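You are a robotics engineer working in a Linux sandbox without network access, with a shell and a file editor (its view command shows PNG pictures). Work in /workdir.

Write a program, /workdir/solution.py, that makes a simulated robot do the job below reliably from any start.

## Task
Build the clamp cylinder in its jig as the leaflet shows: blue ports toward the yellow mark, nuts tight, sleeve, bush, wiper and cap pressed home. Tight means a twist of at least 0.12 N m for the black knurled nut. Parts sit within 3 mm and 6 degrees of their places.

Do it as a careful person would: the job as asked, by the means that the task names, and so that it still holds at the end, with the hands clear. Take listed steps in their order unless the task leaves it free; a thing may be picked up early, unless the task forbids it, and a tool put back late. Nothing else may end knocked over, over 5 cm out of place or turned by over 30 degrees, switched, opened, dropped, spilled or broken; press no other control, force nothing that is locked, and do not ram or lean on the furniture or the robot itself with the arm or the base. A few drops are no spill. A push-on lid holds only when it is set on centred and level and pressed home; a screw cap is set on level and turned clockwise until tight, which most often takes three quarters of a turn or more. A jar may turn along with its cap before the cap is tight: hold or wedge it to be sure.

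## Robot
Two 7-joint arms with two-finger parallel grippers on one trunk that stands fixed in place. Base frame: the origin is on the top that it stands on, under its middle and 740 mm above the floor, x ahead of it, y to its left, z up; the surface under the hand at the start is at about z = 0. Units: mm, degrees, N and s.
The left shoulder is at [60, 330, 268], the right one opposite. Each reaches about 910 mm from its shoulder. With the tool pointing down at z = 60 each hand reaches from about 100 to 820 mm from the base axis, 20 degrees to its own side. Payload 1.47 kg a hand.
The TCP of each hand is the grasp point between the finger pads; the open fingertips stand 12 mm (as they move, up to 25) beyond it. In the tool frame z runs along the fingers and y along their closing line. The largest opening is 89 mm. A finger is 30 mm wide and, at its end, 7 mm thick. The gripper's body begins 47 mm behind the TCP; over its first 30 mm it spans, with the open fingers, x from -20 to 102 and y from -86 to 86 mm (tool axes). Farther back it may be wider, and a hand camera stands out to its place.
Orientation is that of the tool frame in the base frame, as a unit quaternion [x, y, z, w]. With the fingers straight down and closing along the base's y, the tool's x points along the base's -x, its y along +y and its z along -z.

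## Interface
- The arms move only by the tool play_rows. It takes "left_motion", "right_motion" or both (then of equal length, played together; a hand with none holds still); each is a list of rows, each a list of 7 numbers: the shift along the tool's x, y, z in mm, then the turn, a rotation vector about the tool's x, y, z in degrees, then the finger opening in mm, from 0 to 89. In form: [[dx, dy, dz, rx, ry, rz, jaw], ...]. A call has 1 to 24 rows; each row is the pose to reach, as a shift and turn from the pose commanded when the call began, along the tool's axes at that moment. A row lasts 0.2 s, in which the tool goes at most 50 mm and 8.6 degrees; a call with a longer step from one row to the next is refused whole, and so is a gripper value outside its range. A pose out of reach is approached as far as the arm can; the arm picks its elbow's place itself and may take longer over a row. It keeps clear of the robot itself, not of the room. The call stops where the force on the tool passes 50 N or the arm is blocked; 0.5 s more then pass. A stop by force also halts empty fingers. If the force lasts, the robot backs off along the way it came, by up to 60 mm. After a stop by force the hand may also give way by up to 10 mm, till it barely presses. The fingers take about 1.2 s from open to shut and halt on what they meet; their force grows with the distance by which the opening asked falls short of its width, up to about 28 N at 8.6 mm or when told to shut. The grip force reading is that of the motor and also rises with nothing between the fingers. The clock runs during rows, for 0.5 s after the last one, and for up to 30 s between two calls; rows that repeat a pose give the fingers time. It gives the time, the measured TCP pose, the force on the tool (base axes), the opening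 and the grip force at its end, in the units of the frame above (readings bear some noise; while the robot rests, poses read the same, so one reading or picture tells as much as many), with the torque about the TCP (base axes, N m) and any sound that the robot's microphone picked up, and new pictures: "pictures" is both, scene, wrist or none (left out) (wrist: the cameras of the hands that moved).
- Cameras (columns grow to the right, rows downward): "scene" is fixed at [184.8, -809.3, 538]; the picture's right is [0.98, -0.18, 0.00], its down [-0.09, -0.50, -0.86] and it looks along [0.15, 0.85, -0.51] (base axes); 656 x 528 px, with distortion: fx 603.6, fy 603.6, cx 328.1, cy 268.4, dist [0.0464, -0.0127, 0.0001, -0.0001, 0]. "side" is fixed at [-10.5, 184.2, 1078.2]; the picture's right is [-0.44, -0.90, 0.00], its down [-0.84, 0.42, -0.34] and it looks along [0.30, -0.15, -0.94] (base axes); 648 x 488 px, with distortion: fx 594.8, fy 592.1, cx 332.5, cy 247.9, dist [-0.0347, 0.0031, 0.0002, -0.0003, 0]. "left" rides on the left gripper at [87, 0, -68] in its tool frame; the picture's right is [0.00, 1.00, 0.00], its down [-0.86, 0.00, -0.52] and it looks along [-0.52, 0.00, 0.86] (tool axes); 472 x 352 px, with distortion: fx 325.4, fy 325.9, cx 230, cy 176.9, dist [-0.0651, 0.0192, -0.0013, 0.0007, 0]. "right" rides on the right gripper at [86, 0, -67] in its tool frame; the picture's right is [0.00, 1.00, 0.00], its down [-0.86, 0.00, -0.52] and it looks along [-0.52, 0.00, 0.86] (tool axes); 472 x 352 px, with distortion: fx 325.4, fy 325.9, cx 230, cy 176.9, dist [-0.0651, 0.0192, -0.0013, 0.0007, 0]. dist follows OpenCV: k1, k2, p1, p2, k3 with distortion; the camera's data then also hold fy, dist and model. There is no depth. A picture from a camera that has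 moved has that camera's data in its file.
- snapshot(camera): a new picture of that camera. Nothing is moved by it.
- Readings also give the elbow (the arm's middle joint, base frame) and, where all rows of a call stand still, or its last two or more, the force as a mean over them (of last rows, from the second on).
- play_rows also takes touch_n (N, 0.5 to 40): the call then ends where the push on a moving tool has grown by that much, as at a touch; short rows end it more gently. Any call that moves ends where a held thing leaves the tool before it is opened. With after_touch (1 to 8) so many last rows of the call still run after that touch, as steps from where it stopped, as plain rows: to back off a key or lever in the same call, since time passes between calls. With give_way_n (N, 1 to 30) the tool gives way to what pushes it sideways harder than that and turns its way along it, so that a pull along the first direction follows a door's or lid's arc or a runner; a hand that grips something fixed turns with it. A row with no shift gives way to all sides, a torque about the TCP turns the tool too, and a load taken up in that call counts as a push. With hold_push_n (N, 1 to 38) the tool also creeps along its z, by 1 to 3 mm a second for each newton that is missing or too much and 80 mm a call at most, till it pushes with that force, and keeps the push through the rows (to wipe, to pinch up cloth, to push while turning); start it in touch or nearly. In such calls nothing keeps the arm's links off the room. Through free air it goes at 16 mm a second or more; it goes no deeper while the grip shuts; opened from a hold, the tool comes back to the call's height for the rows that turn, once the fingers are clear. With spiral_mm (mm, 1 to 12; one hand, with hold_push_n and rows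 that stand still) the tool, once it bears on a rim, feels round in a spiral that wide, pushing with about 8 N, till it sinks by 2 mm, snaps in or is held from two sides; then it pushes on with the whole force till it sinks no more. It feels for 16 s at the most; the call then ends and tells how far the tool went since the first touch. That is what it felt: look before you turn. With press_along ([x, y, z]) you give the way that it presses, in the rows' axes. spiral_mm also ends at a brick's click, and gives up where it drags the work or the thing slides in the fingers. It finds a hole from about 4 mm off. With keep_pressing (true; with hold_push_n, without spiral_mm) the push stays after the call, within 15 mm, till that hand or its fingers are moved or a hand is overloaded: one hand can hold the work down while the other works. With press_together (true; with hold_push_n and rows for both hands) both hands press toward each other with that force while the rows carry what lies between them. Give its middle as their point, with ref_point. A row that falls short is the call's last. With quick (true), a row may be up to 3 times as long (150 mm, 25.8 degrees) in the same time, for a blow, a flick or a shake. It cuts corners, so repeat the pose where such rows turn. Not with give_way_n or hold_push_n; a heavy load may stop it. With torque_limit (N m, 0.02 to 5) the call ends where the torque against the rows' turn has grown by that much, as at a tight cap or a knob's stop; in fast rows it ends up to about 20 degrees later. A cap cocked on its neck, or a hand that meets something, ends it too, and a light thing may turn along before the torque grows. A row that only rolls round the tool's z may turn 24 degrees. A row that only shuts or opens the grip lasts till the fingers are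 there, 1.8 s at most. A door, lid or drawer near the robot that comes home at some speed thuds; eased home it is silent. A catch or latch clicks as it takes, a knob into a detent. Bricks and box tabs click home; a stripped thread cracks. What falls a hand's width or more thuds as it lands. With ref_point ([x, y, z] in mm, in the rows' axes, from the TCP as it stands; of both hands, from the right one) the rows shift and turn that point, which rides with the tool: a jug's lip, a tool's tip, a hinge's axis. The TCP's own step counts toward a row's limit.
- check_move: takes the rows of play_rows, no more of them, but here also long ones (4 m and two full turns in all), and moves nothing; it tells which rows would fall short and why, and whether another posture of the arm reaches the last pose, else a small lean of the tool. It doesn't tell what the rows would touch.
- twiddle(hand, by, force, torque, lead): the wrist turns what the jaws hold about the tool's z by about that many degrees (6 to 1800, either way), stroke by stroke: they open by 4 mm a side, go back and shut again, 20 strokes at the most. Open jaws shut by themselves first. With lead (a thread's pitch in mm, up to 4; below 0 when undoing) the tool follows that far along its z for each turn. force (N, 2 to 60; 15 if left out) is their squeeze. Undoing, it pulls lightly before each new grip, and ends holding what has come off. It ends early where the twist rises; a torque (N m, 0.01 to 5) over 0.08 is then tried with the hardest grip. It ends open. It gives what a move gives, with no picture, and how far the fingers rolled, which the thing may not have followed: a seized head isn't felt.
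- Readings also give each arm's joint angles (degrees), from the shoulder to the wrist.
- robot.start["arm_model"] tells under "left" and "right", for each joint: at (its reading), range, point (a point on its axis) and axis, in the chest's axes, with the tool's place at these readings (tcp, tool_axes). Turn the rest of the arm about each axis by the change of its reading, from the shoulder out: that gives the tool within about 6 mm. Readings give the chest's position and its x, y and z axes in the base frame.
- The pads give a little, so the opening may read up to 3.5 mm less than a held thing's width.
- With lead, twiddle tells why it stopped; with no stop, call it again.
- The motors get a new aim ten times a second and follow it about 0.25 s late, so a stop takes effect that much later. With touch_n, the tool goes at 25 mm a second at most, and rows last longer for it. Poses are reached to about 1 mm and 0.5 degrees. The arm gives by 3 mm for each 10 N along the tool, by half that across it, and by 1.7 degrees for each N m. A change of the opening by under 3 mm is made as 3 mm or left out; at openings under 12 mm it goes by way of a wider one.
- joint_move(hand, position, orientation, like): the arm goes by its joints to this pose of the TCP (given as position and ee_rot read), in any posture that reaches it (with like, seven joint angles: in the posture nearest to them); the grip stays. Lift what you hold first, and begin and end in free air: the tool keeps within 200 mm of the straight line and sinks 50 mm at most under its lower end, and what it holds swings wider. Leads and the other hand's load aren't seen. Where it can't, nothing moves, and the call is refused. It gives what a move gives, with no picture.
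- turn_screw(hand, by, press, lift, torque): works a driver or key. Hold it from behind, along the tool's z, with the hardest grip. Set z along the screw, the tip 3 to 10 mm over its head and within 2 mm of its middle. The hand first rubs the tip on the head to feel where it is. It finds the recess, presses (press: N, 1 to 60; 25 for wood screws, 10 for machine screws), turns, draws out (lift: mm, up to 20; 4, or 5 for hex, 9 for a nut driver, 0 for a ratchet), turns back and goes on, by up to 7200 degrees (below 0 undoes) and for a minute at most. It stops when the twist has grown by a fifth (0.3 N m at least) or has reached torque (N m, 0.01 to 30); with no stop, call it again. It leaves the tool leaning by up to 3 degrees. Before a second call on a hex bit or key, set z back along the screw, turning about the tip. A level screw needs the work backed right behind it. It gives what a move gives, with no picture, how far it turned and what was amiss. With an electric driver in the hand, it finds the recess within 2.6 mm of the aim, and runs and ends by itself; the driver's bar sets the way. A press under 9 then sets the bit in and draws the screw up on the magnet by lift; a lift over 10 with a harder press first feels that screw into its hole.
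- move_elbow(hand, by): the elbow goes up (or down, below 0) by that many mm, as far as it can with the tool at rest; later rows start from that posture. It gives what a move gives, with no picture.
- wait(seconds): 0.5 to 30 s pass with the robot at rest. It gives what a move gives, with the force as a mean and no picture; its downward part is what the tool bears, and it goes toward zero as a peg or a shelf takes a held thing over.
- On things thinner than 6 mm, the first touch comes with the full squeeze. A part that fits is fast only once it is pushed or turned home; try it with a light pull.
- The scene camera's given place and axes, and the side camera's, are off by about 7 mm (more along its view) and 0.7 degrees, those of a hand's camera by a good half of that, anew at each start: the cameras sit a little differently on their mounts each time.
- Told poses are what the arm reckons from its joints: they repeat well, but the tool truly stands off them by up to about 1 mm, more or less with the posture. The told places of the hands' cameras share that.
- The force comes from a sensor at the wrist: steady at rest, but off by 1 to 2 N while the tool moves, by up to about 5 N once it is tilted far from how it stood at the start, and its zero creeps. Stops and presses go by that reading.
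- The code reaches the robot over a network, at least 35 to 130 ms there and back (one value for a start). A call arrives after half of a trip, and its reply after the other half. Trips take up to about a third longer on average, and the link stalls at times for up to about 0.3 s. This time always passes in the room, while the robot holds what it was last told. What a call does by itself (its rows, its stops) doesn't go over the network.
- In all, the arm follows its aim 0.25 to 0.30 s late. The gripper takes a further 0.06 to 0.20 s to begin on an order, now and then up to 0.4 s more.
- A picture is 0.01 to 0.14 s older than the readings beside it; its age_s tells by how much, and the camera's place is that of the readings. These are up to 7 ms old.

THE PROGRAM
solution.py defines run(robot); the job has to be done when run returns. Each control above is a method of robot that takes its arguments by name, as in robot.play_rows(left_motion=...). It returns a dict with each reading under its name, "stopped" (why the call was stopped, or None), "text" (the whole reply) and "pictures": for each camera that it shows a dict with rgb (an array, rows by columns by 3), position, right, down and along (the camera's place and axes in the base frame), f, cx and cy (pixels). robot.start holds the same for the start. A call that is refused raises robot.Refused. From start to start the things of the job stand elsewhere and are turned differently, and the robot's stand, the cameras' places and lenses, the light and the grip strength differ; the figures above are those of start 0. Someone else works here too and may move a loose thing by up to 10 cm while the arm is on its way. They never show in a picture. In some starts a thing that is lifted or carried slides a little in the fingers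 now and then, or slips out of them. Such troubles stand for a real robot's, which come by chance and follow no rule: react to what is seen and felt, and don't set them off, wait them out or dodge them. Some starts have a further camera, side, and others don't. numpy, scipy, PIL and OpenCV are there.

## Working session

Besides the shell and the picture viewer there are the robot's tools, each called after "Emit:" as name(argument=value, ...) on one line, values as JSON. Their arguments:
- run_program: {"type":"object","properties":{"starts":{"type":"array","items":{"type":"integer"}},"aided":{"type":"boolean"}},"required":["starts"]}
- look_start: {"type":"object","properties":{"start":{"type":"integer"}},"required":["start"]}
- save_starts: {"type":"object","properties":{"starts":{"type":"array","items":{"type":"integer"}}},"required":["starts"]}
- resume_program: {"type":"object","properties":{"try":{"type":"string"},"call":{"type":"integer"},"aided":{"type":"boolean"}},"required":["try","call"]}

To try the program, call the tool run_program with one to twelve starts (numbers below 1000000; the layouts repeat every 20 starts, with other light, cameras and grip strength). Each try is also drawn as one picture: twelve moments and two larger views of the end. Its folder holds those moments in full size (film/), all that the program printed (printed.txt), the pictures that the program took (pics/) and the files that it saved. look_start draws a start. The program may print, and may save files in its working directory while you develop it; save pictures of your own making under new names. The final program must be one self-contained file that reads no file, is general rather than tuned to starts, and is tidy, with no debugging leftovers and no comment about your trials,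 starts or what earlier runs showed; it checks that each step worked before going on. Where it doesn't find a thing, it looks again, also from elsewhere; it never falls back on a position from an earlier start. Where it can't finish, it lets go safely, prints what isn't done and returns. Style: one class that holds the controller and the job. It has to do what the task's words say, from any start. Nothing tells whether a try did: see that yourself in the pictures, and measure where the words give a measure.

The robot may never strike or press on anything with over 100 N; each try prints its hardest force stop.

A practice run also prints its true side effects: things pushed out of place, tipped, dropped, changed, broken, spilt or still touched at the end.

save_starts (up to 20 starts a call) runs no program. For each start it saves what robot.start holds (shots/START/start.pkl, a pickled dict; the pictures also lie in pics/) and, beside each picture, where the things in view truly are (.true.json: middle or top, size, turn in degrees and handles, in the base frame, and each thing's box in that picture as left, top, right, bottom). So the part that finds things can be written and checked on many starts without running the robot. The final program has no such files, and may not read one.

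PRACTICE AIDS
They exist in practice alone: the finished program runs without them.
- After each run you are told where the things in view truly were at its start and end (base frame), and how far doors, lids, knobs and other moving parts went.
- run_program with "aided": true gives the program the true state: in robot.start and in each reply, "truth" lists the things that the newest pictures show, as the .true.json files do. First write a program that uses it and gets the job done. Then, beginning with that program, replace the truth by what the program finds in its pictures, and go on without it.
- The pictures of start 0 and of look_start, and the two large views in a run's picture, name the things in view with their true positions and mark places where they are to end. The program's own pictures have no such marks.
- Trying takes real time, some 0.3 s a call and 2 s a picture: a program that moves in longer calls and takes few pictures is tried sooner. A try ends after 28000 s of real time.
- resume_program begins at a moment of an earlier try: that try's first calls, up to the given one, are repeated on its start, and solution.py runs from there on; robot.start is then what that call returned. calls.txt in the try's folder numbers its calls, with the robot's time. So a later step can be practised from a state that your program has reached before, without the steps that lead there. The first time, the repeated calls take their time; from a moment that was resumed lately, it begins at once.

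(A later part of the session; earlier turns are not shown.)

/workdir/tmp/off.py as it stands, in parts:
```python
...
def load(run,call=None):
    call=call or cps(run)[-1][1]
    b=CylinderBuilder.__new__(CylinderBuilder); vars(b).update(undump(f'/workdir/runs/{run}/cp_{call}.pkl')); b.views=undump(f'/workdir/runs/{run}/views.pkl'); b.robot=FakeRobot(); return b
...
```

View /workdir/tmp/z.png

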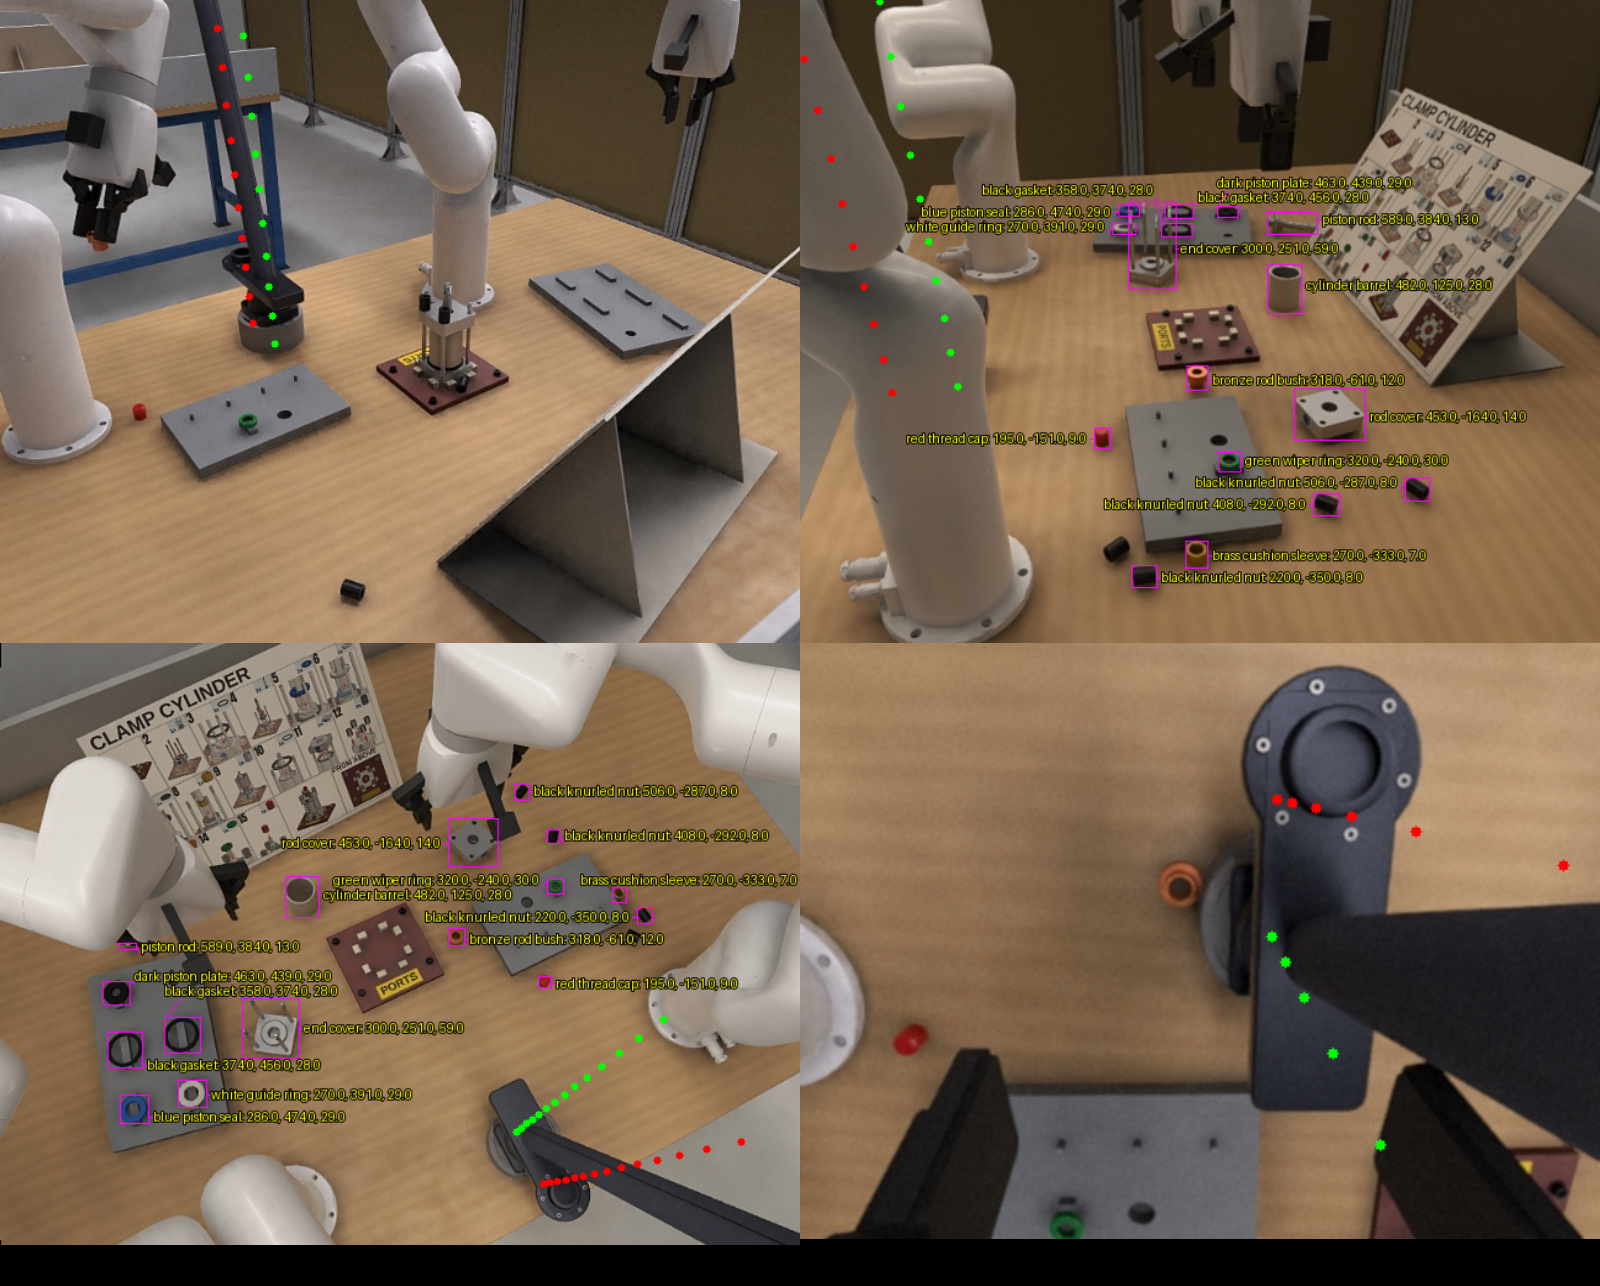

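```bash
cd /workdir && ls -d runs/05[0-9]_* runs/06* | wc -l; ls runs/05[0-9]_*/log.txt runs/06*/log.txt 2>/dev/null | wc -l; grep -H "LOST" runs/04[0-9]_*/log.txt runs/05[0-9]_*/log.txt runs/06*/log.txt | cut -c1-230; echo; for r in 059_start63 062_start83 063_start23 065_start123 054_start43; do echo == $r; grep -n -E "pick\(bush|insert\(bush|REFUSED" runs/$r/log.txt | tail -6 | cut -c1-220; done
```

```text
119
93
runs/042_start13/log.txt:      LOST 579.2 play_rows stopped in row 4 (right hand): the held thing left the tool; the commanded pose is now the measured one barrel [212.7 103.3 230.1] 38.0 snap
runs/042_start13/log.txt:      LOST 1168.1 play_rows stopped in row 5 (right hand): the held thing left the tool; the commanded pose is now the measured one barrel [209.7  69.5 239.1] 37.6 snap
runs/048_start11/log.txt:      LOST 534.0 play_rows stopped in row 5 (right hand): the held thing left the tool; the commanded pose is now the measured one end cover [311.8  42.1 252.1] 58.1 thud
runs/049_start0/log.txt:      LOST 153.7 play_rows stopped in row 5 (left hand): the held thing left the tool; the commanded pose is now the measured one piston rod [611.4 379.3 205.5] 0.0 None
runs/049_start13/log.txt:      LOST 745.7 play_rows stopped in row 4 (left hand): the held thing left the tool; the commanded pose is now the measured one gasket [401.3 100.4 164.8] 25.6 snap
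runs/049_start13/log.txt:      LOST 770.2 joint_move stopped (left hand): the held thing left the tool; the commanded pose is now the measured one rod cover [529.1 -26.1 253.2] 48.8 thud
runs/053_start40/log.txt:      LOST 69.6 play_rows stopped in row 5 (right hand): the held thing left the tool; the commanded pose is now the measured one end cover [300.  251.1 252.8] 58.1 None
runs/053_start40/log.txt:      LOST 210.4 joint_move stopped (left hand): the held thing left the tool; the commanded pose is now the measured one piston rod [616.4 415.3 234.1] 0.0 thud
runs/053_start40/log.txt:      LOST 545.1 play_rows stopped in row 5 (left hand): the held thing left the tool; the commanded pose is now the measured one piston plate [462.7 438.4 233.5] 29.0 thud
runs/053_start40/log.txt:      LOST 718.9 joint_move stopped (left hand): the held thing left the tool; the commanded pose is now the measured one gasket [421.3 303.8 235.4] 25.7 thud
runs/053_start40/log.txt:      LOST 785.2 play_rows stopped in row 5 (left hand): the held thing left the tool; the commanded pose is now the measured one gasket [350.2  49.4 167.4] 25.7 thud
runs/053_start40/log.txt:      LOST 1189.4 play_rows stopped in row 1 (right hand): the held thing left the tool; the commanded pose is now the measured one nut [ 227.2 -349.3   75.4] 7.6 thud
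runs/053_start41/log.txt:      LOST 593.2 play_rows stopped in row 5 (right hand): the held thing left the tool; the commanded pose is now the measured one gasket [350.8 201.4 166.2] 25.8 snap
runs/053_start47/log.txt:      LOST 465.1 play_rows stopped in row 5 (left hand): the held thing left the tool; the commanded pose is now the measured one barrel [537.9 157.9 239.5] 37.6 snap
runs/053_start47/log.txt:      LOST 638.4 joint_move stopped (right hand): the held thing left the tool; the commanded pose is now the measured one rod cover [445.6  92.9 249.6] 48.8 thud
runs/053_start47/log.txt:      LOST 717.9 play_rows stopped in row 2 (right hand): the held thing left the tool; the commanded pose is now the measured one nut [256.2 115.   42.5] 6.8 thud
runs/056_start54/log.txt:      LOST 713.5 joint_move stopped (left hand): the held thing left the tool; the commanded pose is now the measured one nut [358.8 316.4 241.6] 6.4 thud
runs/058_start60/log.txt:      LOST 527.3 play_rows stopped in row 2 (right hand): the held thing left the tool; the commanded pose is now the measured one rod cover [ 454.3 -162.7   50.1] 48.8 snap
runs/058_start60/log.txt:      LOST 791.2 joint_move stopped (right hand): the held thing left the tool; the commanded pose is now the measured one nut [398.1 -36.1 305.1] 7.0 thud
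runs/058_start60/log.txt:      LOST 1074.2 play_rows stopped in row 5 (right hand): the held thing left the tool; the commanded pose is now the measured one nut [ 227.5 -349.9  211.7] 5.9 thud
runs/059_start61/log.txt:      LOST 689.8 play_rows stopped in row 5 (left hand): the held thing left the tool; the commanded pose is now the measured one gasket [351.5 200.2 166.7] 25.5 snap
runs/059_start62/log.txt:      LOST 1449.1 play_rows stopped in row 4 (right hand): the held thing left the tool; the commanded pose is now the measured one bush [ 199.6 -345.8  179.4] 16.5 snap
runs/059_start63/log.txt:      LOST 1815.3 play_rows stopped in row 1 (right hand): the held thing left the tool; the commanded pose is now the measured one wiper [251.  150.3 203.5] 11.8 snap
runs/059_start64/log.txt:      LOST 143.2 play_rows stopped in row 5 (right hand): the held thing left the tool; the commanded pose is now the measured one end cover [ 552.2 -101.5  286.6] 58.0 thud
runs/059_start64/log.txt:      LOST 608.0 play_rows stopped in row 5 (left hand): the held thing left the tool; the commanded pose is now the measured one barrel [533.1  12.9 278.9] 38.1 thud
runs/059_start64/log.txt:      LOST 685.5 play_rows stopped in row 4 (right hand): the held thing left the tool; the commanded pose is now the measured one gasket [400.   -0.1 164.3] 25.7 thud
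runs/059_start68/log.txt:      LOST 527.0 play_rows stopped in row 5 (left hand): the held thing left the tool; the commanded pose is now the measured one gasket [351.6 150.  164.7] 25.7 snap
runs/059_start69/log.txt:      LOST 1334.3 play_rows stopped in row 2 (left hand): the held thing left the tool; the commanded pose is now the measured one bush [ 309.3 -182.2   54.1] 14.4 snap
runs/062_start81/log.txt:      LOST 780.0 play_rows stopped in row 1 (left hand): the held thing left the tool; the commanded pose is now the measured one nut [286.8  53.6  69. ] 6.5 snap
runs/062_start88/log.txt:      LOST 592.0 joint_move stopped (right hand): the held thing left the tool; the commanded pose is now the measured one barrel [236.1 155.8 279.6] 37.6 thud
runs/063_start20/log.txt:      INJECTED LOST 80.5 end cover [333.9 113.6 286.7]
runs/063_start20/log.txt:      INJECTED LOST 187.1 gasket [350.4 233.7  82.2]
runs/063_start20/log.txt:      INJECTED LOST 320.0 piston rod [656.  460.5 226.9]
runs/063_start20/log.txt:      INJECTED LOST 403.1 blue seal [286.4 473.7 211.4]
runs/063_start20/log.txt:      INJECTED LOST 675.4 white ring [268.7 390.6  86.8]
runs/063_start20/log.txt:      INJECTED LOST 712.0 white ring [268.6 389.  134.5]
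runs/063_start20/log.txt:      INJECTED LOST 929.8 barrel [482.5 126.4 144.4]
runs/063_start20/log.txt:      INJECTED LOST 1005.0 gasket [374.4 455.9 189.2]
runs/063_start20/log.txt:      INJECTED LOST 1146.0 bush [318.  -61.5  91.8]
runs/063_start20/log.txt:      INJECTED LOST 1282.0 wiper [ 333.9 -101.8  235.9]
runs/063_start20/log.txt:      INJECTED LOST 1373.7 cap [306.5 -14.6 238.9]
runs/063_start20/log.txt:      INJECTED LOST 1502.2 cap [156.2  45.7 224.9]
runs/063_start20/log.txt:      INJECTED LOST 1617.8 nut [392.7 -71.1 244.2]
runs/063_start20/log.txt:      INJECTED LOST 1788.9 nut [467.5 -90.6 277.1]
runs/063_start21/log.txt:      INJECTED LOST 226.6 piston rod [271.4 592.  246.5]
runs/063_start21/log.txt:      INJECTED LOST 427.7 white ring [258.4 396.5 176.9]
runs/063_start21/log.txt:      INJECTED LOST 583.5 sleeve [199.4  31.8 205.4]
runs/063_start21/log.txt:      INJECTED LOST 680.5 barrel [461.6  28.  229.6]
runs/063_start21/log.txt:      INJECTED LOST 853.9 gasket [ 501.6 -160.7  218.4]
runs/063_start21/log.txt:      LOST 944.2 play_rows stopped in row 5 (right hand): the held thing left the tool; the commanded pose is now the measured one gasket [351.  201.2 167.4] 25.5 thud
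runs/063_start21/log.txt:      INJECTED LOST 980.5 rod cover [167.6 233.  146.3]
runs/063_start21/log.txt:      INJECTED LOST 1074.1 bush [343.1 116.2 247.8]
runs/063_start21/log.txt:      INJECTED LOST 1170.3 wiper [354.8 109.4 236.4]
runs/063_start21/log.txt:      INJECTED LOST 1385.5 cap [477.8  81.4 240.7]
runs/063_start21/log.txt:      INJECTED LOST 1485.3 nut [378.2 158.5 244.9]
runs/063_start21/log.txt:      INJECTED LOST 1713.7 nut [151.  -47.2  71.1]
runs/063_start21/log.txt:      INJECTED LOST 1815.5 nut [480.1 100.  244.4]
runs/063_start22/log.txt:      INJECTED LOST 118.0 end cover [244.8  -2.  207.3]
runs/063_start22/log.txt:      LOST 145.7 joint_move stopped (left hand): the held thing left the tool; the commanded pose is now the measured one end cover [295.8 -45.1 297.8] 58.1 thud
runs/063_start22/log.txt:      INJECTED LOST 176.0 end cover [285.6 -39.7 186.8]
runs/063_start22/log.txt:      INJECTED LOST 278.8 piston rod [684.  157.3 237.4]
runs/063_start22/log.txt:      INJECTED LOST 353.2 blue seal [328.2 250.8 155.4]
runs/063_start22/log.txt:      INJECTED LOST 506.1 piston plate [421.9 -33.1 234.4]
runs/063_start22/log.txt:      INJECTED LOST 612.7 sleeve [ 385.5 -113.   241.1]
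runs/063_start22/log.txt:      INJECTED LOST 739.4 barrel [ 401.5 -100.9  279.1]
runs/063_start22/log.txt:      INJECTED LOST 1104.7 wiper [ 388.  -222.8  236.1]
runs/063_start22/log.txt:      INJECTED LOST 1210.1 cap [504.7  29.2 109.6]
runs/063_start22/log.txt:      INJECTED LOST 1360.3 nut [243.  -74.3 276.8]
runs/063_start22/log.txt:      LOST 1384.9 play_rows None nut [ 237.2 -222.5   44.6] 9.1 thud
runs/063_start22/log.txt:      INJECTED LOST 1415.3 nut [ 239.7 -220.2  172.6]
runs/063_start22/log.txt:      INJECTED LOST 1607.0 nut [241.9 -33.2 328.8]
runs/063_start23/log.txt:      INJECTED LOST 78.3 end cover [253.3 172.8 284.9]
runs/063_start23/log.txt:      INJECTED LOST 242.2 gasket [250.  467.5  77. ]
runs/063_start23/log.txt:      INJECTED LOST 326.0 piston rod [107.5 127.3 205.2]
runs/063_start23/log.txt:      INJECTED LOST 399.6 blue seal [182.7 569.4 191. ]
runs/063_start23/log.txt:      INJECTED LOST 649.6 white ring [339.3 307.   94.7]
runs/063_start23/log.txt:      INJECTED LOST 859.2 piston plate [287.  281.6 234.1]
runs/063_start23/log.txt:      INJECTED LOST 1035.2 gasket [246.1 453.2 229.4]
runs/063_start23/log.txt:      INJECTED LOST 1152.7 bush [   3.4 -213.8  198.2]
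runs/063_start23/log.txt:      INJECTED LOST 1278.7 wiper [ 215.4 -137.6  184. ]
runs/063_start23/log.txt:      INJECTED LOST 1420.3 cap [200.9  27.4 240.6]
runs/063_start23/log.txt:      INJECTED LOST 1546.7 nut [277.4 109.8 244.2]
runs/063_start23/log.txt:      INJECTED LOST 1662.3 nut [281.  188.7 193.7]
runs/063_start26/log.txt:      INJECTED LOST 192.9 piston rod [491.9 441.4 174.4]
runs/063_start26/log.txt:      INJECTED LOST 469.5 sleeve [519.7 112.   62.9]
runs/063_start26/log.txt:      INJECTED LOST 603.8 gasket [311.2 647.7 219.8]
runs/063_start26/log.txt:      INJECTED LOST 681.3 rod cover [ 240.5 -169.9  126. ]
runs/063_start26/log.txt:      INJECTED LOST 771.5 bush [289.9 166.5 248.6]
runs/063_start26/log.txt:      INJECTED LOST 883.0 wiper [393.1 -55.3 102.7]
runs/063_start26/log.txt:      INJECTED LOST 983.4 cap [402.9 138.8 239.7]
runs/063_start26/log.txt:      INJECTED LOST 1092.5 nut [221.  133.2 217.7]
runs/063_start26/log.txt:      INJECTED LOST 1208.1 nut [211.4  18.8 131.1]
runs/063_start26/log.txt:      INJECTED LOST 1322.6 nut [217.8  74.3 196.6]
runs/063_start30/log.txt:      INJECTED LOST 116.0 end cover [452.5 126.4 240.2]
runs/063_start30/log.txt:      INJECTED LOST 179.4 gasket [464.5 276.8 143.5]
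runs/063_start30/log.txt:      INJECTED LOST 297.2 blue seal [393.8  78.1 234.5]
runs/063_start30/log.txt:      INJECTED LOST 403.3 piston plate [460.7 144.1 234.1]
runs/063_start30/log.txt:      INJECTED LOST 432.3 piston plate [443.4 103.6 234.6]
runs/063_start30/log.txt:      INJECTED LOST 567.3 barrel [397.    0.2 277.5]
runs/063_start30/log.txt:      LOST 676.2 play_rows stopped in row 5 (left hand): the held thing left the tool; the commanded pose is now the measured one gasket [461.2 275.3 233.5] 25.9 thud
runs/063_start30/log.txt:      LOST 716.6 play_rows stopped in row 5 (left hand): the held thing left the tool; the commanded pose is now the measured one gasket [400.3  -0.6 166.5] 25.5 thud
runs/063_start30/log.txt:      INJECTED LOST 747.1 rod cover [432.6 -24.  242.6]
runs/063_start30/log.txt:      INJECTED LOST 884.4 wiper [ 491.2 -300.8  118.3]
runs/063_start30/log.txt:      INJECTED LOST 1026.4 cap [ 232.1 -318.2  140.6]
runs/063_start30/log.txt:      INJECTED LOST 1169.3 nut [436.  -37.  183.2]
runs/063_start30/log.txt:      INJECTED LOST 1250.6 nut [380.  -55.6 244.1]
runs/063_start30/log.txt:      INJECTED LOST 1323.3 nut [ 404.9 -240.3  153.5]
runs/063_start30/log.txt:      INJECTED LOST 1653.9 nut [342.3  13.6 244.3]
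runs/063_start30/log.txt:      LOST 1682.1 play_rows stopped in row 6 (right hand): the held thing left the tool; the commanded pose is now the measured one nut [212.  -31.3 218.3] 8.0 thud
runs/063_start31/log.txt:      INJECTED LOST 80.1 end cover [385.4 -77.6 285.6]
runs/063_start32/log.txt:      INJECTED LOST 155.4 end cover [ 378.5 -192.6  285. ]
runs/063_start32/log.txt:      INJECTED LOST 272.3 gasket [485.7  73.4 210.6]
runs/063_start32/log.txt:      INJECTED LOST 356.2 piston rod [ 390.3 -106.   240.4]
runs/063_start32/log.txt:      INJECTED LOST 446.9 blue seal [229.5   6.9 237.2]
runs/063_start32/log.txt:      INJECTED LOST 801.0 white ring [ 372.6 -123.2  240.6]
runs/063_start32/log.txt:      INJECTED LOST 1059.8 piston plate [360.3  27.7 234.1]
runs/063_start32/log.txt:      INJECTED LOST 1196.1 barrel [ 208.1 -413.4  275.3]
runs/063_start32/log.txt:      INJECTED LOST 1291.9 rod cover [ 461.7 -374.2  218.9]
runs/063_start32/log.txt:      INJECTED LOST 1429.1 wiper [ 368.7 -490.1  196.8]
runs/063_start32/log.txt:      INJECTED LOST 1456.8 wiper [ 392.9 -275.8  236.4]
runs/063_start32/log.txt:      INJECTED LOST 1614.4 cap [450.1 -49.2  60.3]
runs/063_start32/log.txt:      INJECTED LOST 1718.7 nut [ 496.7 -102.7  277.5]
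runs/063_start32/log.txt:      INJECTED LOST 1798.6 nut [ 507.3 -110.6  277.9]
runs/063_start32/log.txt:      INJECTED LOST 1895.5 nut [ 413.7 -167.8  244.8]
runs/063_start35/log.txt:      INJECTED LOST 104.8 gasket [400.8 155.5 210.7]
runs/063_start35/log.txt:      INJECTED LOST 178.6 piston rod [390.2 114.  293.7]
runs/063_start35/log.txt:      INJECTED LOST 295.1 blue seal [351.2 479.1 201.6]
runs/063_start35/log.txt:      INJECTED LOST 395.6 white ring [319.7 402.6 180.7]
runs/063_start35/log.txt:      INJECTED LOST 584.0 barrel [362.5  83.9 278.1]
runs/063_start35/log.txt:      INJECTED LOST 855.3 gasket [339.1 133.7 155.3]
runs/063_start35/log.txt:      LOST 1166.9 play_rows stopped in row 5 (left hand): the held thing left the tool; the commanded pose is now the measured one gasket [399.7  99.7 165.7] 26.1 thud, thud
runs/063_start35/log.txt:      INJECTED LOST 1197.9 rod cover [ 323.  -178.1  218.7]
runs/063_start35/log.txt:      INJECTED LOST 1273.7 bush [411.9 222.9  77.7]
runs/063_start35/log.txt:      INJECTED LOST 1429.9 cap [386.8  72.  239.6]
runs/063_start35/log.txt:      INJECTED LOST 1525.3 nut [303.5 -31.7 174.8]
runs/063_start35/log.txt:      INJECTED LOST 1694.6 nut [ 438.  -171.4  136.4]
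runs/063_start35/log.txt:      INJECTED LOST 1788.8 nut [399.7 114.8 244.8]
runs/063_start37/log.txt:      INJECTED LOST 72.6 end cover [349.2 222.7 285.7]
runs/063_start38/log.txt:      INJECTED LOST 152.3 gasket [458.6  14.2 209.9]
runs/063_start38/log.txt:      INJECTED LOST 242.2 piston rod [280.  246.3 161.6]
runs/063_start38/log.txt:      INJECTED LOST 316.8 blue seal [515.8  36.5 234.2]
runs/063_start38/log.txt:      INJECTED LOST 504.6 sleeve [550.1  49.5 236.4]
runs/063_start38/log.txt:      INJECTED LOST 656.5 barrel [554.6  55.  279.5]
runs/063_start38/log.txt:      INJECTED LOST 1534.7 rod cover [747.  187.4  88.7]
runs/063_start38/log.txt:      INJECTED LOST 1624.1 bush [551.1  49.9 248.5]
runs/063_start38/log.txt:      INJECTED LOST 1714.5 bush [ 524.2 -118.7  240.2]
runs/063_start38/log.txt:      INJECTED LOST 2305.8 cap [658.7  78.8 177.4]
runs/063_start38/log.txt:      INJECTED LOST 2446.1 nut [422.2 168.6 133.4]
runs/063_start38/log.txt:      INJECTED LOST 2554.2 nut [361.8 202.8 181.5]
runs/063_start38/log.txt:      INJECTED LOST 2630.3 nut [324.3 185.1 151.8]
runs/063_start38/log.txt:      INJECTED LOST 2793.5 nut [336.3 149.  249.4]
runs/063_start39/log.txt:      INJECTED LOST 102.8 end cover [497.3 320.2 140.9]
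runs/063_start39/log.txt:      INJECTED LOST 165.0 gasket [352.2 336.2 210.5]
runs/063_start39/log.txt:      INJECTED LOST 271.1 piston rod [574.  608.8 267.7]
runs/063_start39/log.txt:      INJECTED LOST 334.1 blue seal [294.6 383.4 233.3]
runs/063_start39/log.txt:      LOST 423.8 play_rows stopped in row 1 (left hand): the held thing left the tool; the commanded pose is now the measured one blue seal [400.6 200.2 222.4] 29.9 thud
runs/063_start39/log.txt:      INJECTED LOST 666.7 white ring [252.  202.4 244.2]
runs/063_start39/log.txt:      INJECTED LOST 894.7 piston plate [366.1 599.5 133. ]
runs/063_start39/log.txt:      INJECTED LOST 980.0 sleeve [400.4 203.6 236.6]
runs/063_start39/log.txt:      INJECTED LOST 1024.7 sleeve [320.7 287.9 133.6]
runs/063_start39/log.txt:      INJECTED LOST 1370.6 barrel [418.7 197.2 278.9]
runs/063_start39/log.txt:      INJECTED LOST 1462.4 gasket [384.8 246.2 233.6]
runs/063_start39/log.txt:      LOST 1495.9 play_rows stopped in row 5 (left hand): the held thing left the tool; the commanded pose is now the measured one gasket [401.2 199.7 166.1] 25.5 thud
runs/063_start39/log.txt:      INJECTED LOST 1638.2 wiper [372.8  84.7 236.1]
runs/063_start39/log.txt:      INJECTED LOST 1797.4 cap [258.   56.9 238.6]
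runs/063_start39/log.txt:      INJECTED LOST 1940.4 nut [441.6  95.2  68.2]
runs/063_start39/log.txt:      INJECTED LOST 2055.7 nut [301.5 113.  244.6]
runs/063_start39/log.txt:      INJECTED LOST 2153.1 nut [ 502.3 -157.5  180.1]
runs/063_start39/log.txt:      LOST 2186.9 play_rows stopped in row 4 (right hand): the held thing left the tool; the commanded pose is now the measured one nut [ 397.4 -103.5  159.5] 6.5 thud
runs/064_start104/log.txt:      LOST 81.8 joint_move stopped (left hand): the held thing left the tool; the commanded pose is now the measured one nut [498.5 134.5 216.5] 6.4 thud
runs/064_start111/log.txt:      LOST 466.0 play_rows stopped in row 2 (left hand): the held thing left the tool; the commanded pose is now the measured one rod cover [ 330.3 -195.    50.4] 49.3 snap
runs/064_start111/log.txt:      LOST 1414.1 play_rows stopped in row 1 (right hand): the held thing left the tool; the commanded pose is now the measured one bush [ 570.  -272.2   81.9] 17.3 snap
runs/064_start112/log.txt:      LOST 628.0 play_rows stopped in row 4 (right hand): the held thing left the tool; the commanded pose is now the measured one gasket [ 400.  -200.5  165.2] 25.6 snap
runs/064_start112/log.txt:      LOST 886.2 play_rows stopped in row 5 (right hand): the held thing left the tool; the commanded pose is now the measured one nut [ 379.  -402.7  220.1] 6.0 thud
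runs/064_start112/log.txt:      LOST 1031.1 play_rows stopped in row 4 (right hand): the held thing left the tool; the commanded pose is now the measured one nut [ 434.4 -520.2  190. ] 6.4 thud
runs/064_start119/log.txt:      LOST 1015.3 joint_move stopped (left hand): the held thing left the tool; the commanded pose is now the measured one nut [495.4  70.  194.7] 6.0 thud
runs/064_start119/log.txt:      LOST 1112.6 play_rows stopped in row 5 (left hand): the held thing left the tool; the commanded pose is now the measured one nut [529.2  59.3 241. ] 6.4 thud
runs/064_start119/log.txt:      LOST 1728.2 play_rows stopped in row 2 (right hand): the held thing left the tool; the commanded pose is now the measured one wiper [477.6 -60.7  44.6] 13.6 snap
runs/065_start123/log.txt:      LOST 127.2 play_rows stopped in row 17 (left hand): the held thing left the tool; the commanded pose is now the measured one gasket [249.8 150.4  86.3] 25.8 None
runs/065_start123/log.txt:      LOST 1742.6 play_rows stopped in row 5 (right hand): the held thing left the tool; the commanded pose is now the measured one bush [   5.1 -216.6  247.3] 14.8 thud
runs/065_start132/log.txt:      LOST 145.3 joint_move stopped (left hand): the held thing left the tool; the commanded pose is now the measured one end cover [ 387.7 -199.3  288.4] 58.1 thud
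runs/065_start132/log.txt:      LOST 1339.5 play_rows stopped in row 1 (right hand): the held thing left the tool; the commanded pose is now the measured one nut [304.9 -52.4  52.9] 7.7 snap

== 059_start63
331:      REFUSED joint_move it found no way there; nothing moved
336:      REFUSED joint_move it found no way there; nothing moved
631:    pick(bush@[   6.5 -222.1   11.5] z[0.0, -0.0, 1.0], grasp(right yaw300 lean-30 aside6 d4.0 o38 c2.5)) t1627
639:  insert(bush) t1653
640:      REFUSED joint_move it found no way there; nothing moved
== 062_start83
297:      REFUSED joint_move it found no way there; nothing moved
302:      REFUSED joint_move it found no way there; nothing moved
376:      REFUSED joint_move it found no way there; nothing moved
560:    pick(bush@[   5.7 -221.2   11.5] z[0.0, -0.0, 1.0], grasp(right yaw300 lean-30 aside6 d4.0 o38 c2.4)) t1453
568:  insert(bush) t1479
569:      REFUSED joint_move it found no way there; nothing moved
== 063_start23
657:      REFUSED joint_move it found no way there; nothing moved
658:      REFUSED joint_move it found no way there; nothing moved
659:      REFUSED joint_move it found no way there; nothing moved
661:      REFUSED joint_move it found no way there; nothing moved
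801:      REFUSED joint_move it found no way there; nothing moved
879:      REFUSED joint_move it found no way there; nothing moved
== 065_start123
800:      pick(bush@[  43.8 -239.4   10.5] z[-0.0, -0.0, -1.0], grasp(right yaw285 lean-30 aside10 d3.5 o38 c50.4)) t1811
814:      pick(bush@[  43.8 -239.4   10.4] z[0.0, -0.0, -1.0], grasp(right yaw285 lean-30 aside10 d3.5 o38 c58.5)) t1820
828:      pick(bush@[  44.  -239.6   10.5] z[0.0, -0.0, -1.0], grasp(right yaw285 lean-30 aside10 d3.5 o38 c68.4)) t1830
842:      pick(bush@[  43.9 -239.4   10.6] z[0.0, -0.0, -1.0], grasp(right yaw285 lean-30 aside10 d3.5 o38 c74.3)) t1840
856:      pick(bush@[  43.9 -239.4   10.6] z[0.0, -0.0, -1.0], grasp(right yaw285 lean-30 aside10 d3.5 o38 c81.3)) t1849
870:      pick(bush@[  44.  -239.3   10.6] z[0.0, -0.0, -1.0], grasp(right yaw285 lean-30 aside10 d3.5 o38 c88.9)) t1859
== 054_start43
```

```bash
cd /workdir && ls shots | head -3; ls runs/062_start83 | head -40; cat build.py; cat tmp/ed.py; sed -n 120,200p devaid.py
```

```text
0
1
10
calls.txt
cp_124.pkl
cp_168.pkl
cp_220.pkl
cp_247.pkl
cp_287.pkl
cp_314.pkl
cp_341.pkl
cp_36.pkl
cp_371.pkl
cp_458.pkl
cp_510.pkl
cp_564.pkl
cp_68.pkl
cp_763.pkl
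cp_807.pkl
cp_846.pkl
cp_94.pkl
film
film.png
log.txt
pics
printed.txt
solution.py
v
views.pkl
import sys,glob
src=''.join(open(f).read() for f in sorted(glob.glob('/workdir/src/*.py')))
open('/workdir/work.py','w').write(src)
if len(sys.argv)>1: src+='\n\n'+open('/workdir/devaid.py').read()+'\n\n'+open(sys.argv[1]).read()
open('/workdir/solution.py','w').write(src)
compile(src,'solution.py','exec')
print(len(src.splitlines()),'lines')
def sub(path,*pairs):
    p='/workdir/src/'+path; s=open(p).read()
    for a,b in zip(pairs[::2],pairs[1::2]):
        assert s.count(a)==1,(s.count(a),a[:80])
        s=s.replace(a,b)
    open(p,'w').write(s)
def block(path,start,end,new):
    """replace from start marker up to (not incl.) end marker"""
    p='/workdir/src/'+path; s=open(p).read()
    assert s.count(start)==1,(s.count(start),start)
    i=s.index(start); j=len(s) if end is None else s.index(end,i+len(start))
    open(p,'w').write(s[:i]+new+s[j:])
for _n,_f in list(vars(CylinderBuilder).items()):
    if callable(_f) and not _n.startswith('_') and _n not in QUIET: _wrap(_n)
def restore(robot,folder,call,cls=None):
    cls=cls or Dev
    b=cls.__new__(cls); vars(b).update(undump(f'/workdir/runs/{folder}/cp_{call}.pkl')); b.views=undump(f'/workdir/runs/{folder}/views.pkl')
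    b.robot=Counter(robot,call); b.state.update(robot.start); return b
def guarded(b,f):
    try: f(); print('DONE t',b.state['time'])
    except Exception as e:
        L(traceback.format_exc()); print('FAIL t',b.state['time'],len(b.built),repr(e)[:200],traceback.format_exc().splitlines()[-3:-1] if not isinstance(e,Unfinished) else '')
def resume(robot,cls=None):
    """restores the checkpoint that fits robot.start"""
    import glob,re
    t=robot.start['time']
    for f in sorted(glob.glob('/workdir/runs/*/log.txt'))[::-1]:
        for m in re.finditer(r'^CP (.*) call (\d+) t ([\d.]+)',open(f).read(),re.M):
            if abs(float(m.group(3))-t)<6:
                folder=f.split('/')[-2]
                if not os.path.exists(f'/workdir/runs/{folder}/cp_{m.group(2)}.pkl'): continue
                s=undump(f'/workdir/runs/{folder}/cp_{m.group(2)}.pkl')['state']
                if all(np.linalg.norm(np.array(s[h+'_position'])-robot.start[h+'_position'])<4 for h in HANDS):
                    print('resumed',folder,m.group(1),m.group(2)); return restore(robot,folder,int(m.group(2)),cls)
    raise RuntimeError('no checkpoint')
def tail(n=60,w=170):
    import re
    print('\n'.join(re.sub(r' T \[[^]]*\]','',re.sub(' +',' ',l))[:w] for l in open('log.txt').read().splitlines()[-n:]))
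```

```bash
cd /workdir && python3 build.py && python3 tmp/lint.py; md5sum solution.py data/solution_067.py runs/067_start237/solution.py; for r in runs/067_start*; do echo "$(basename $r): $(cat $r/printed.txt | tr '\n' ' ')"; done; python3 - <<'E'
import glob,os,json,numpy as np
AIM=np.array([-0.46,0,0.888])
for r in sorted(glob.glob('/workdir/runs/067_start*')):
    ps=sorted(glob.glob(r+'/pics/*.png'),key=lambda f:int(os.path.basename(f).split('_')[0]))
    out=[]
    for k,p in enumerate(ps):
        if 'scene' in p or 'side' in p: continue
        c=json.load(open(p[:-4]+'.json')); o=np.array(c['position']); a=np.array(c['along']); d=np.array(c['down'])
        x=-0.52*a-0.86*d; z=0.86*a-0.52*d; x/=np.linalg.norm(x); z/=np.linalg.norm(z)
        v=AIM[0]*x+AIM[2]*z
        for D in (330,440):
            q=o+D*v
            if abs(q[2])<4 and k>14: out.append((k,D,q[:2].round().astype(int).tolist()))
    print(r[-3:],len(ps),out)
E
```

```text
2338 lines
undefined set()
self.? set()
unused set() set()
long []
c392f47063b42e446442c6837366d8b4  solution.py
c392f47063b42e446442c6837366d8b4  data/solution_067.py
c392f47063b42e446442c6837366d8b4  runs/067_start237/solution.py
067_start221: The cylinder is built. 
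067_start223: Stopped: the bush could not be put in. Not done: bush, wiper, cap. 
067_start224: The cylinder is built. 
067_start226: The cylinder is built. 
067_start227: The cylinder is built. 
067_start228: The cylinder is built. 
067_start229: The cylinder is built. 
067_start230: The cylinder is built. 
067_start231: The cylinder is built. 
067_start233: The cylinder is built. 
067_start235: The cylinder is built. 
067_start237: The cylinder is built. 
221 87 [(30, 330, [226, 546]), (35, 330, [261, 200]), (36, 330, [349, 288]), (59, 440, [483, 332])]
223 113 [(35, 330, [160, 150]), (36, 330, [250, 240]), (37, 330, [250, 240]), (79, 330, [338, -202]), (88, 330, [1, -50])]
224 100 [(30, 330, [550, -102]), (40, 330, [288, 388]), (47, 330, [398, 89]), (63, 330, [533, 14]), (76, 440, [530, -133])]
226 97 [(24, 330, [164, 270]), (33, 330, [430, 427]), (42, 330, [262, 251]), (43, 330, [351, 161]), (66, 440, [484, 382]), (75, 330, [321, -7])]
227 95 [(31, 330, [430, 272]), (36, 330, [311, 199]), (37, 330, [400, 110]), (59, 440, [560, 295]), (68, 330, [414, -114]), (74, 330, [413, -101])]
228 89 [(30, 330, [175, 285]), (37, 330, [351, 239]), (61, 440, [532, 199])]
229 84 [(38, 330, [261, 149]), (39, 330, [350, 238]), (60, 440, [482, 281])]
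230 86 [(32, 330, [296, 102]), (37, 330, [401, -89]), (38, 330, [400, -89]), (45, 330, [321, 1]), (60, 440, [532, -132])]
231 90 [(27, 330, [426, -34]), (32, 330, [311, -100]), (33, 330, [400, -190]), (52, 330, [330, -196]), (58, 440, [585, -100]), (63, 330, [540, 10])]
233 85 [(28, 330, [470, 238]), (35, 330, [310, 102]), (36, 330, [310, 101]), (58, 440, [532, 232])]
235 88 [(32, 330, [400, 189]), (33, 330, [399, 11]), (54, 440, [532, 231]), (57, 330, [307, 61]), (75, 330, [411, 224])]
237 86 [(27, 330, [417, 393]), (32, 330, [261, 199]), (33, 330, [351, 288]), (54, 440, [482, 331])]
```

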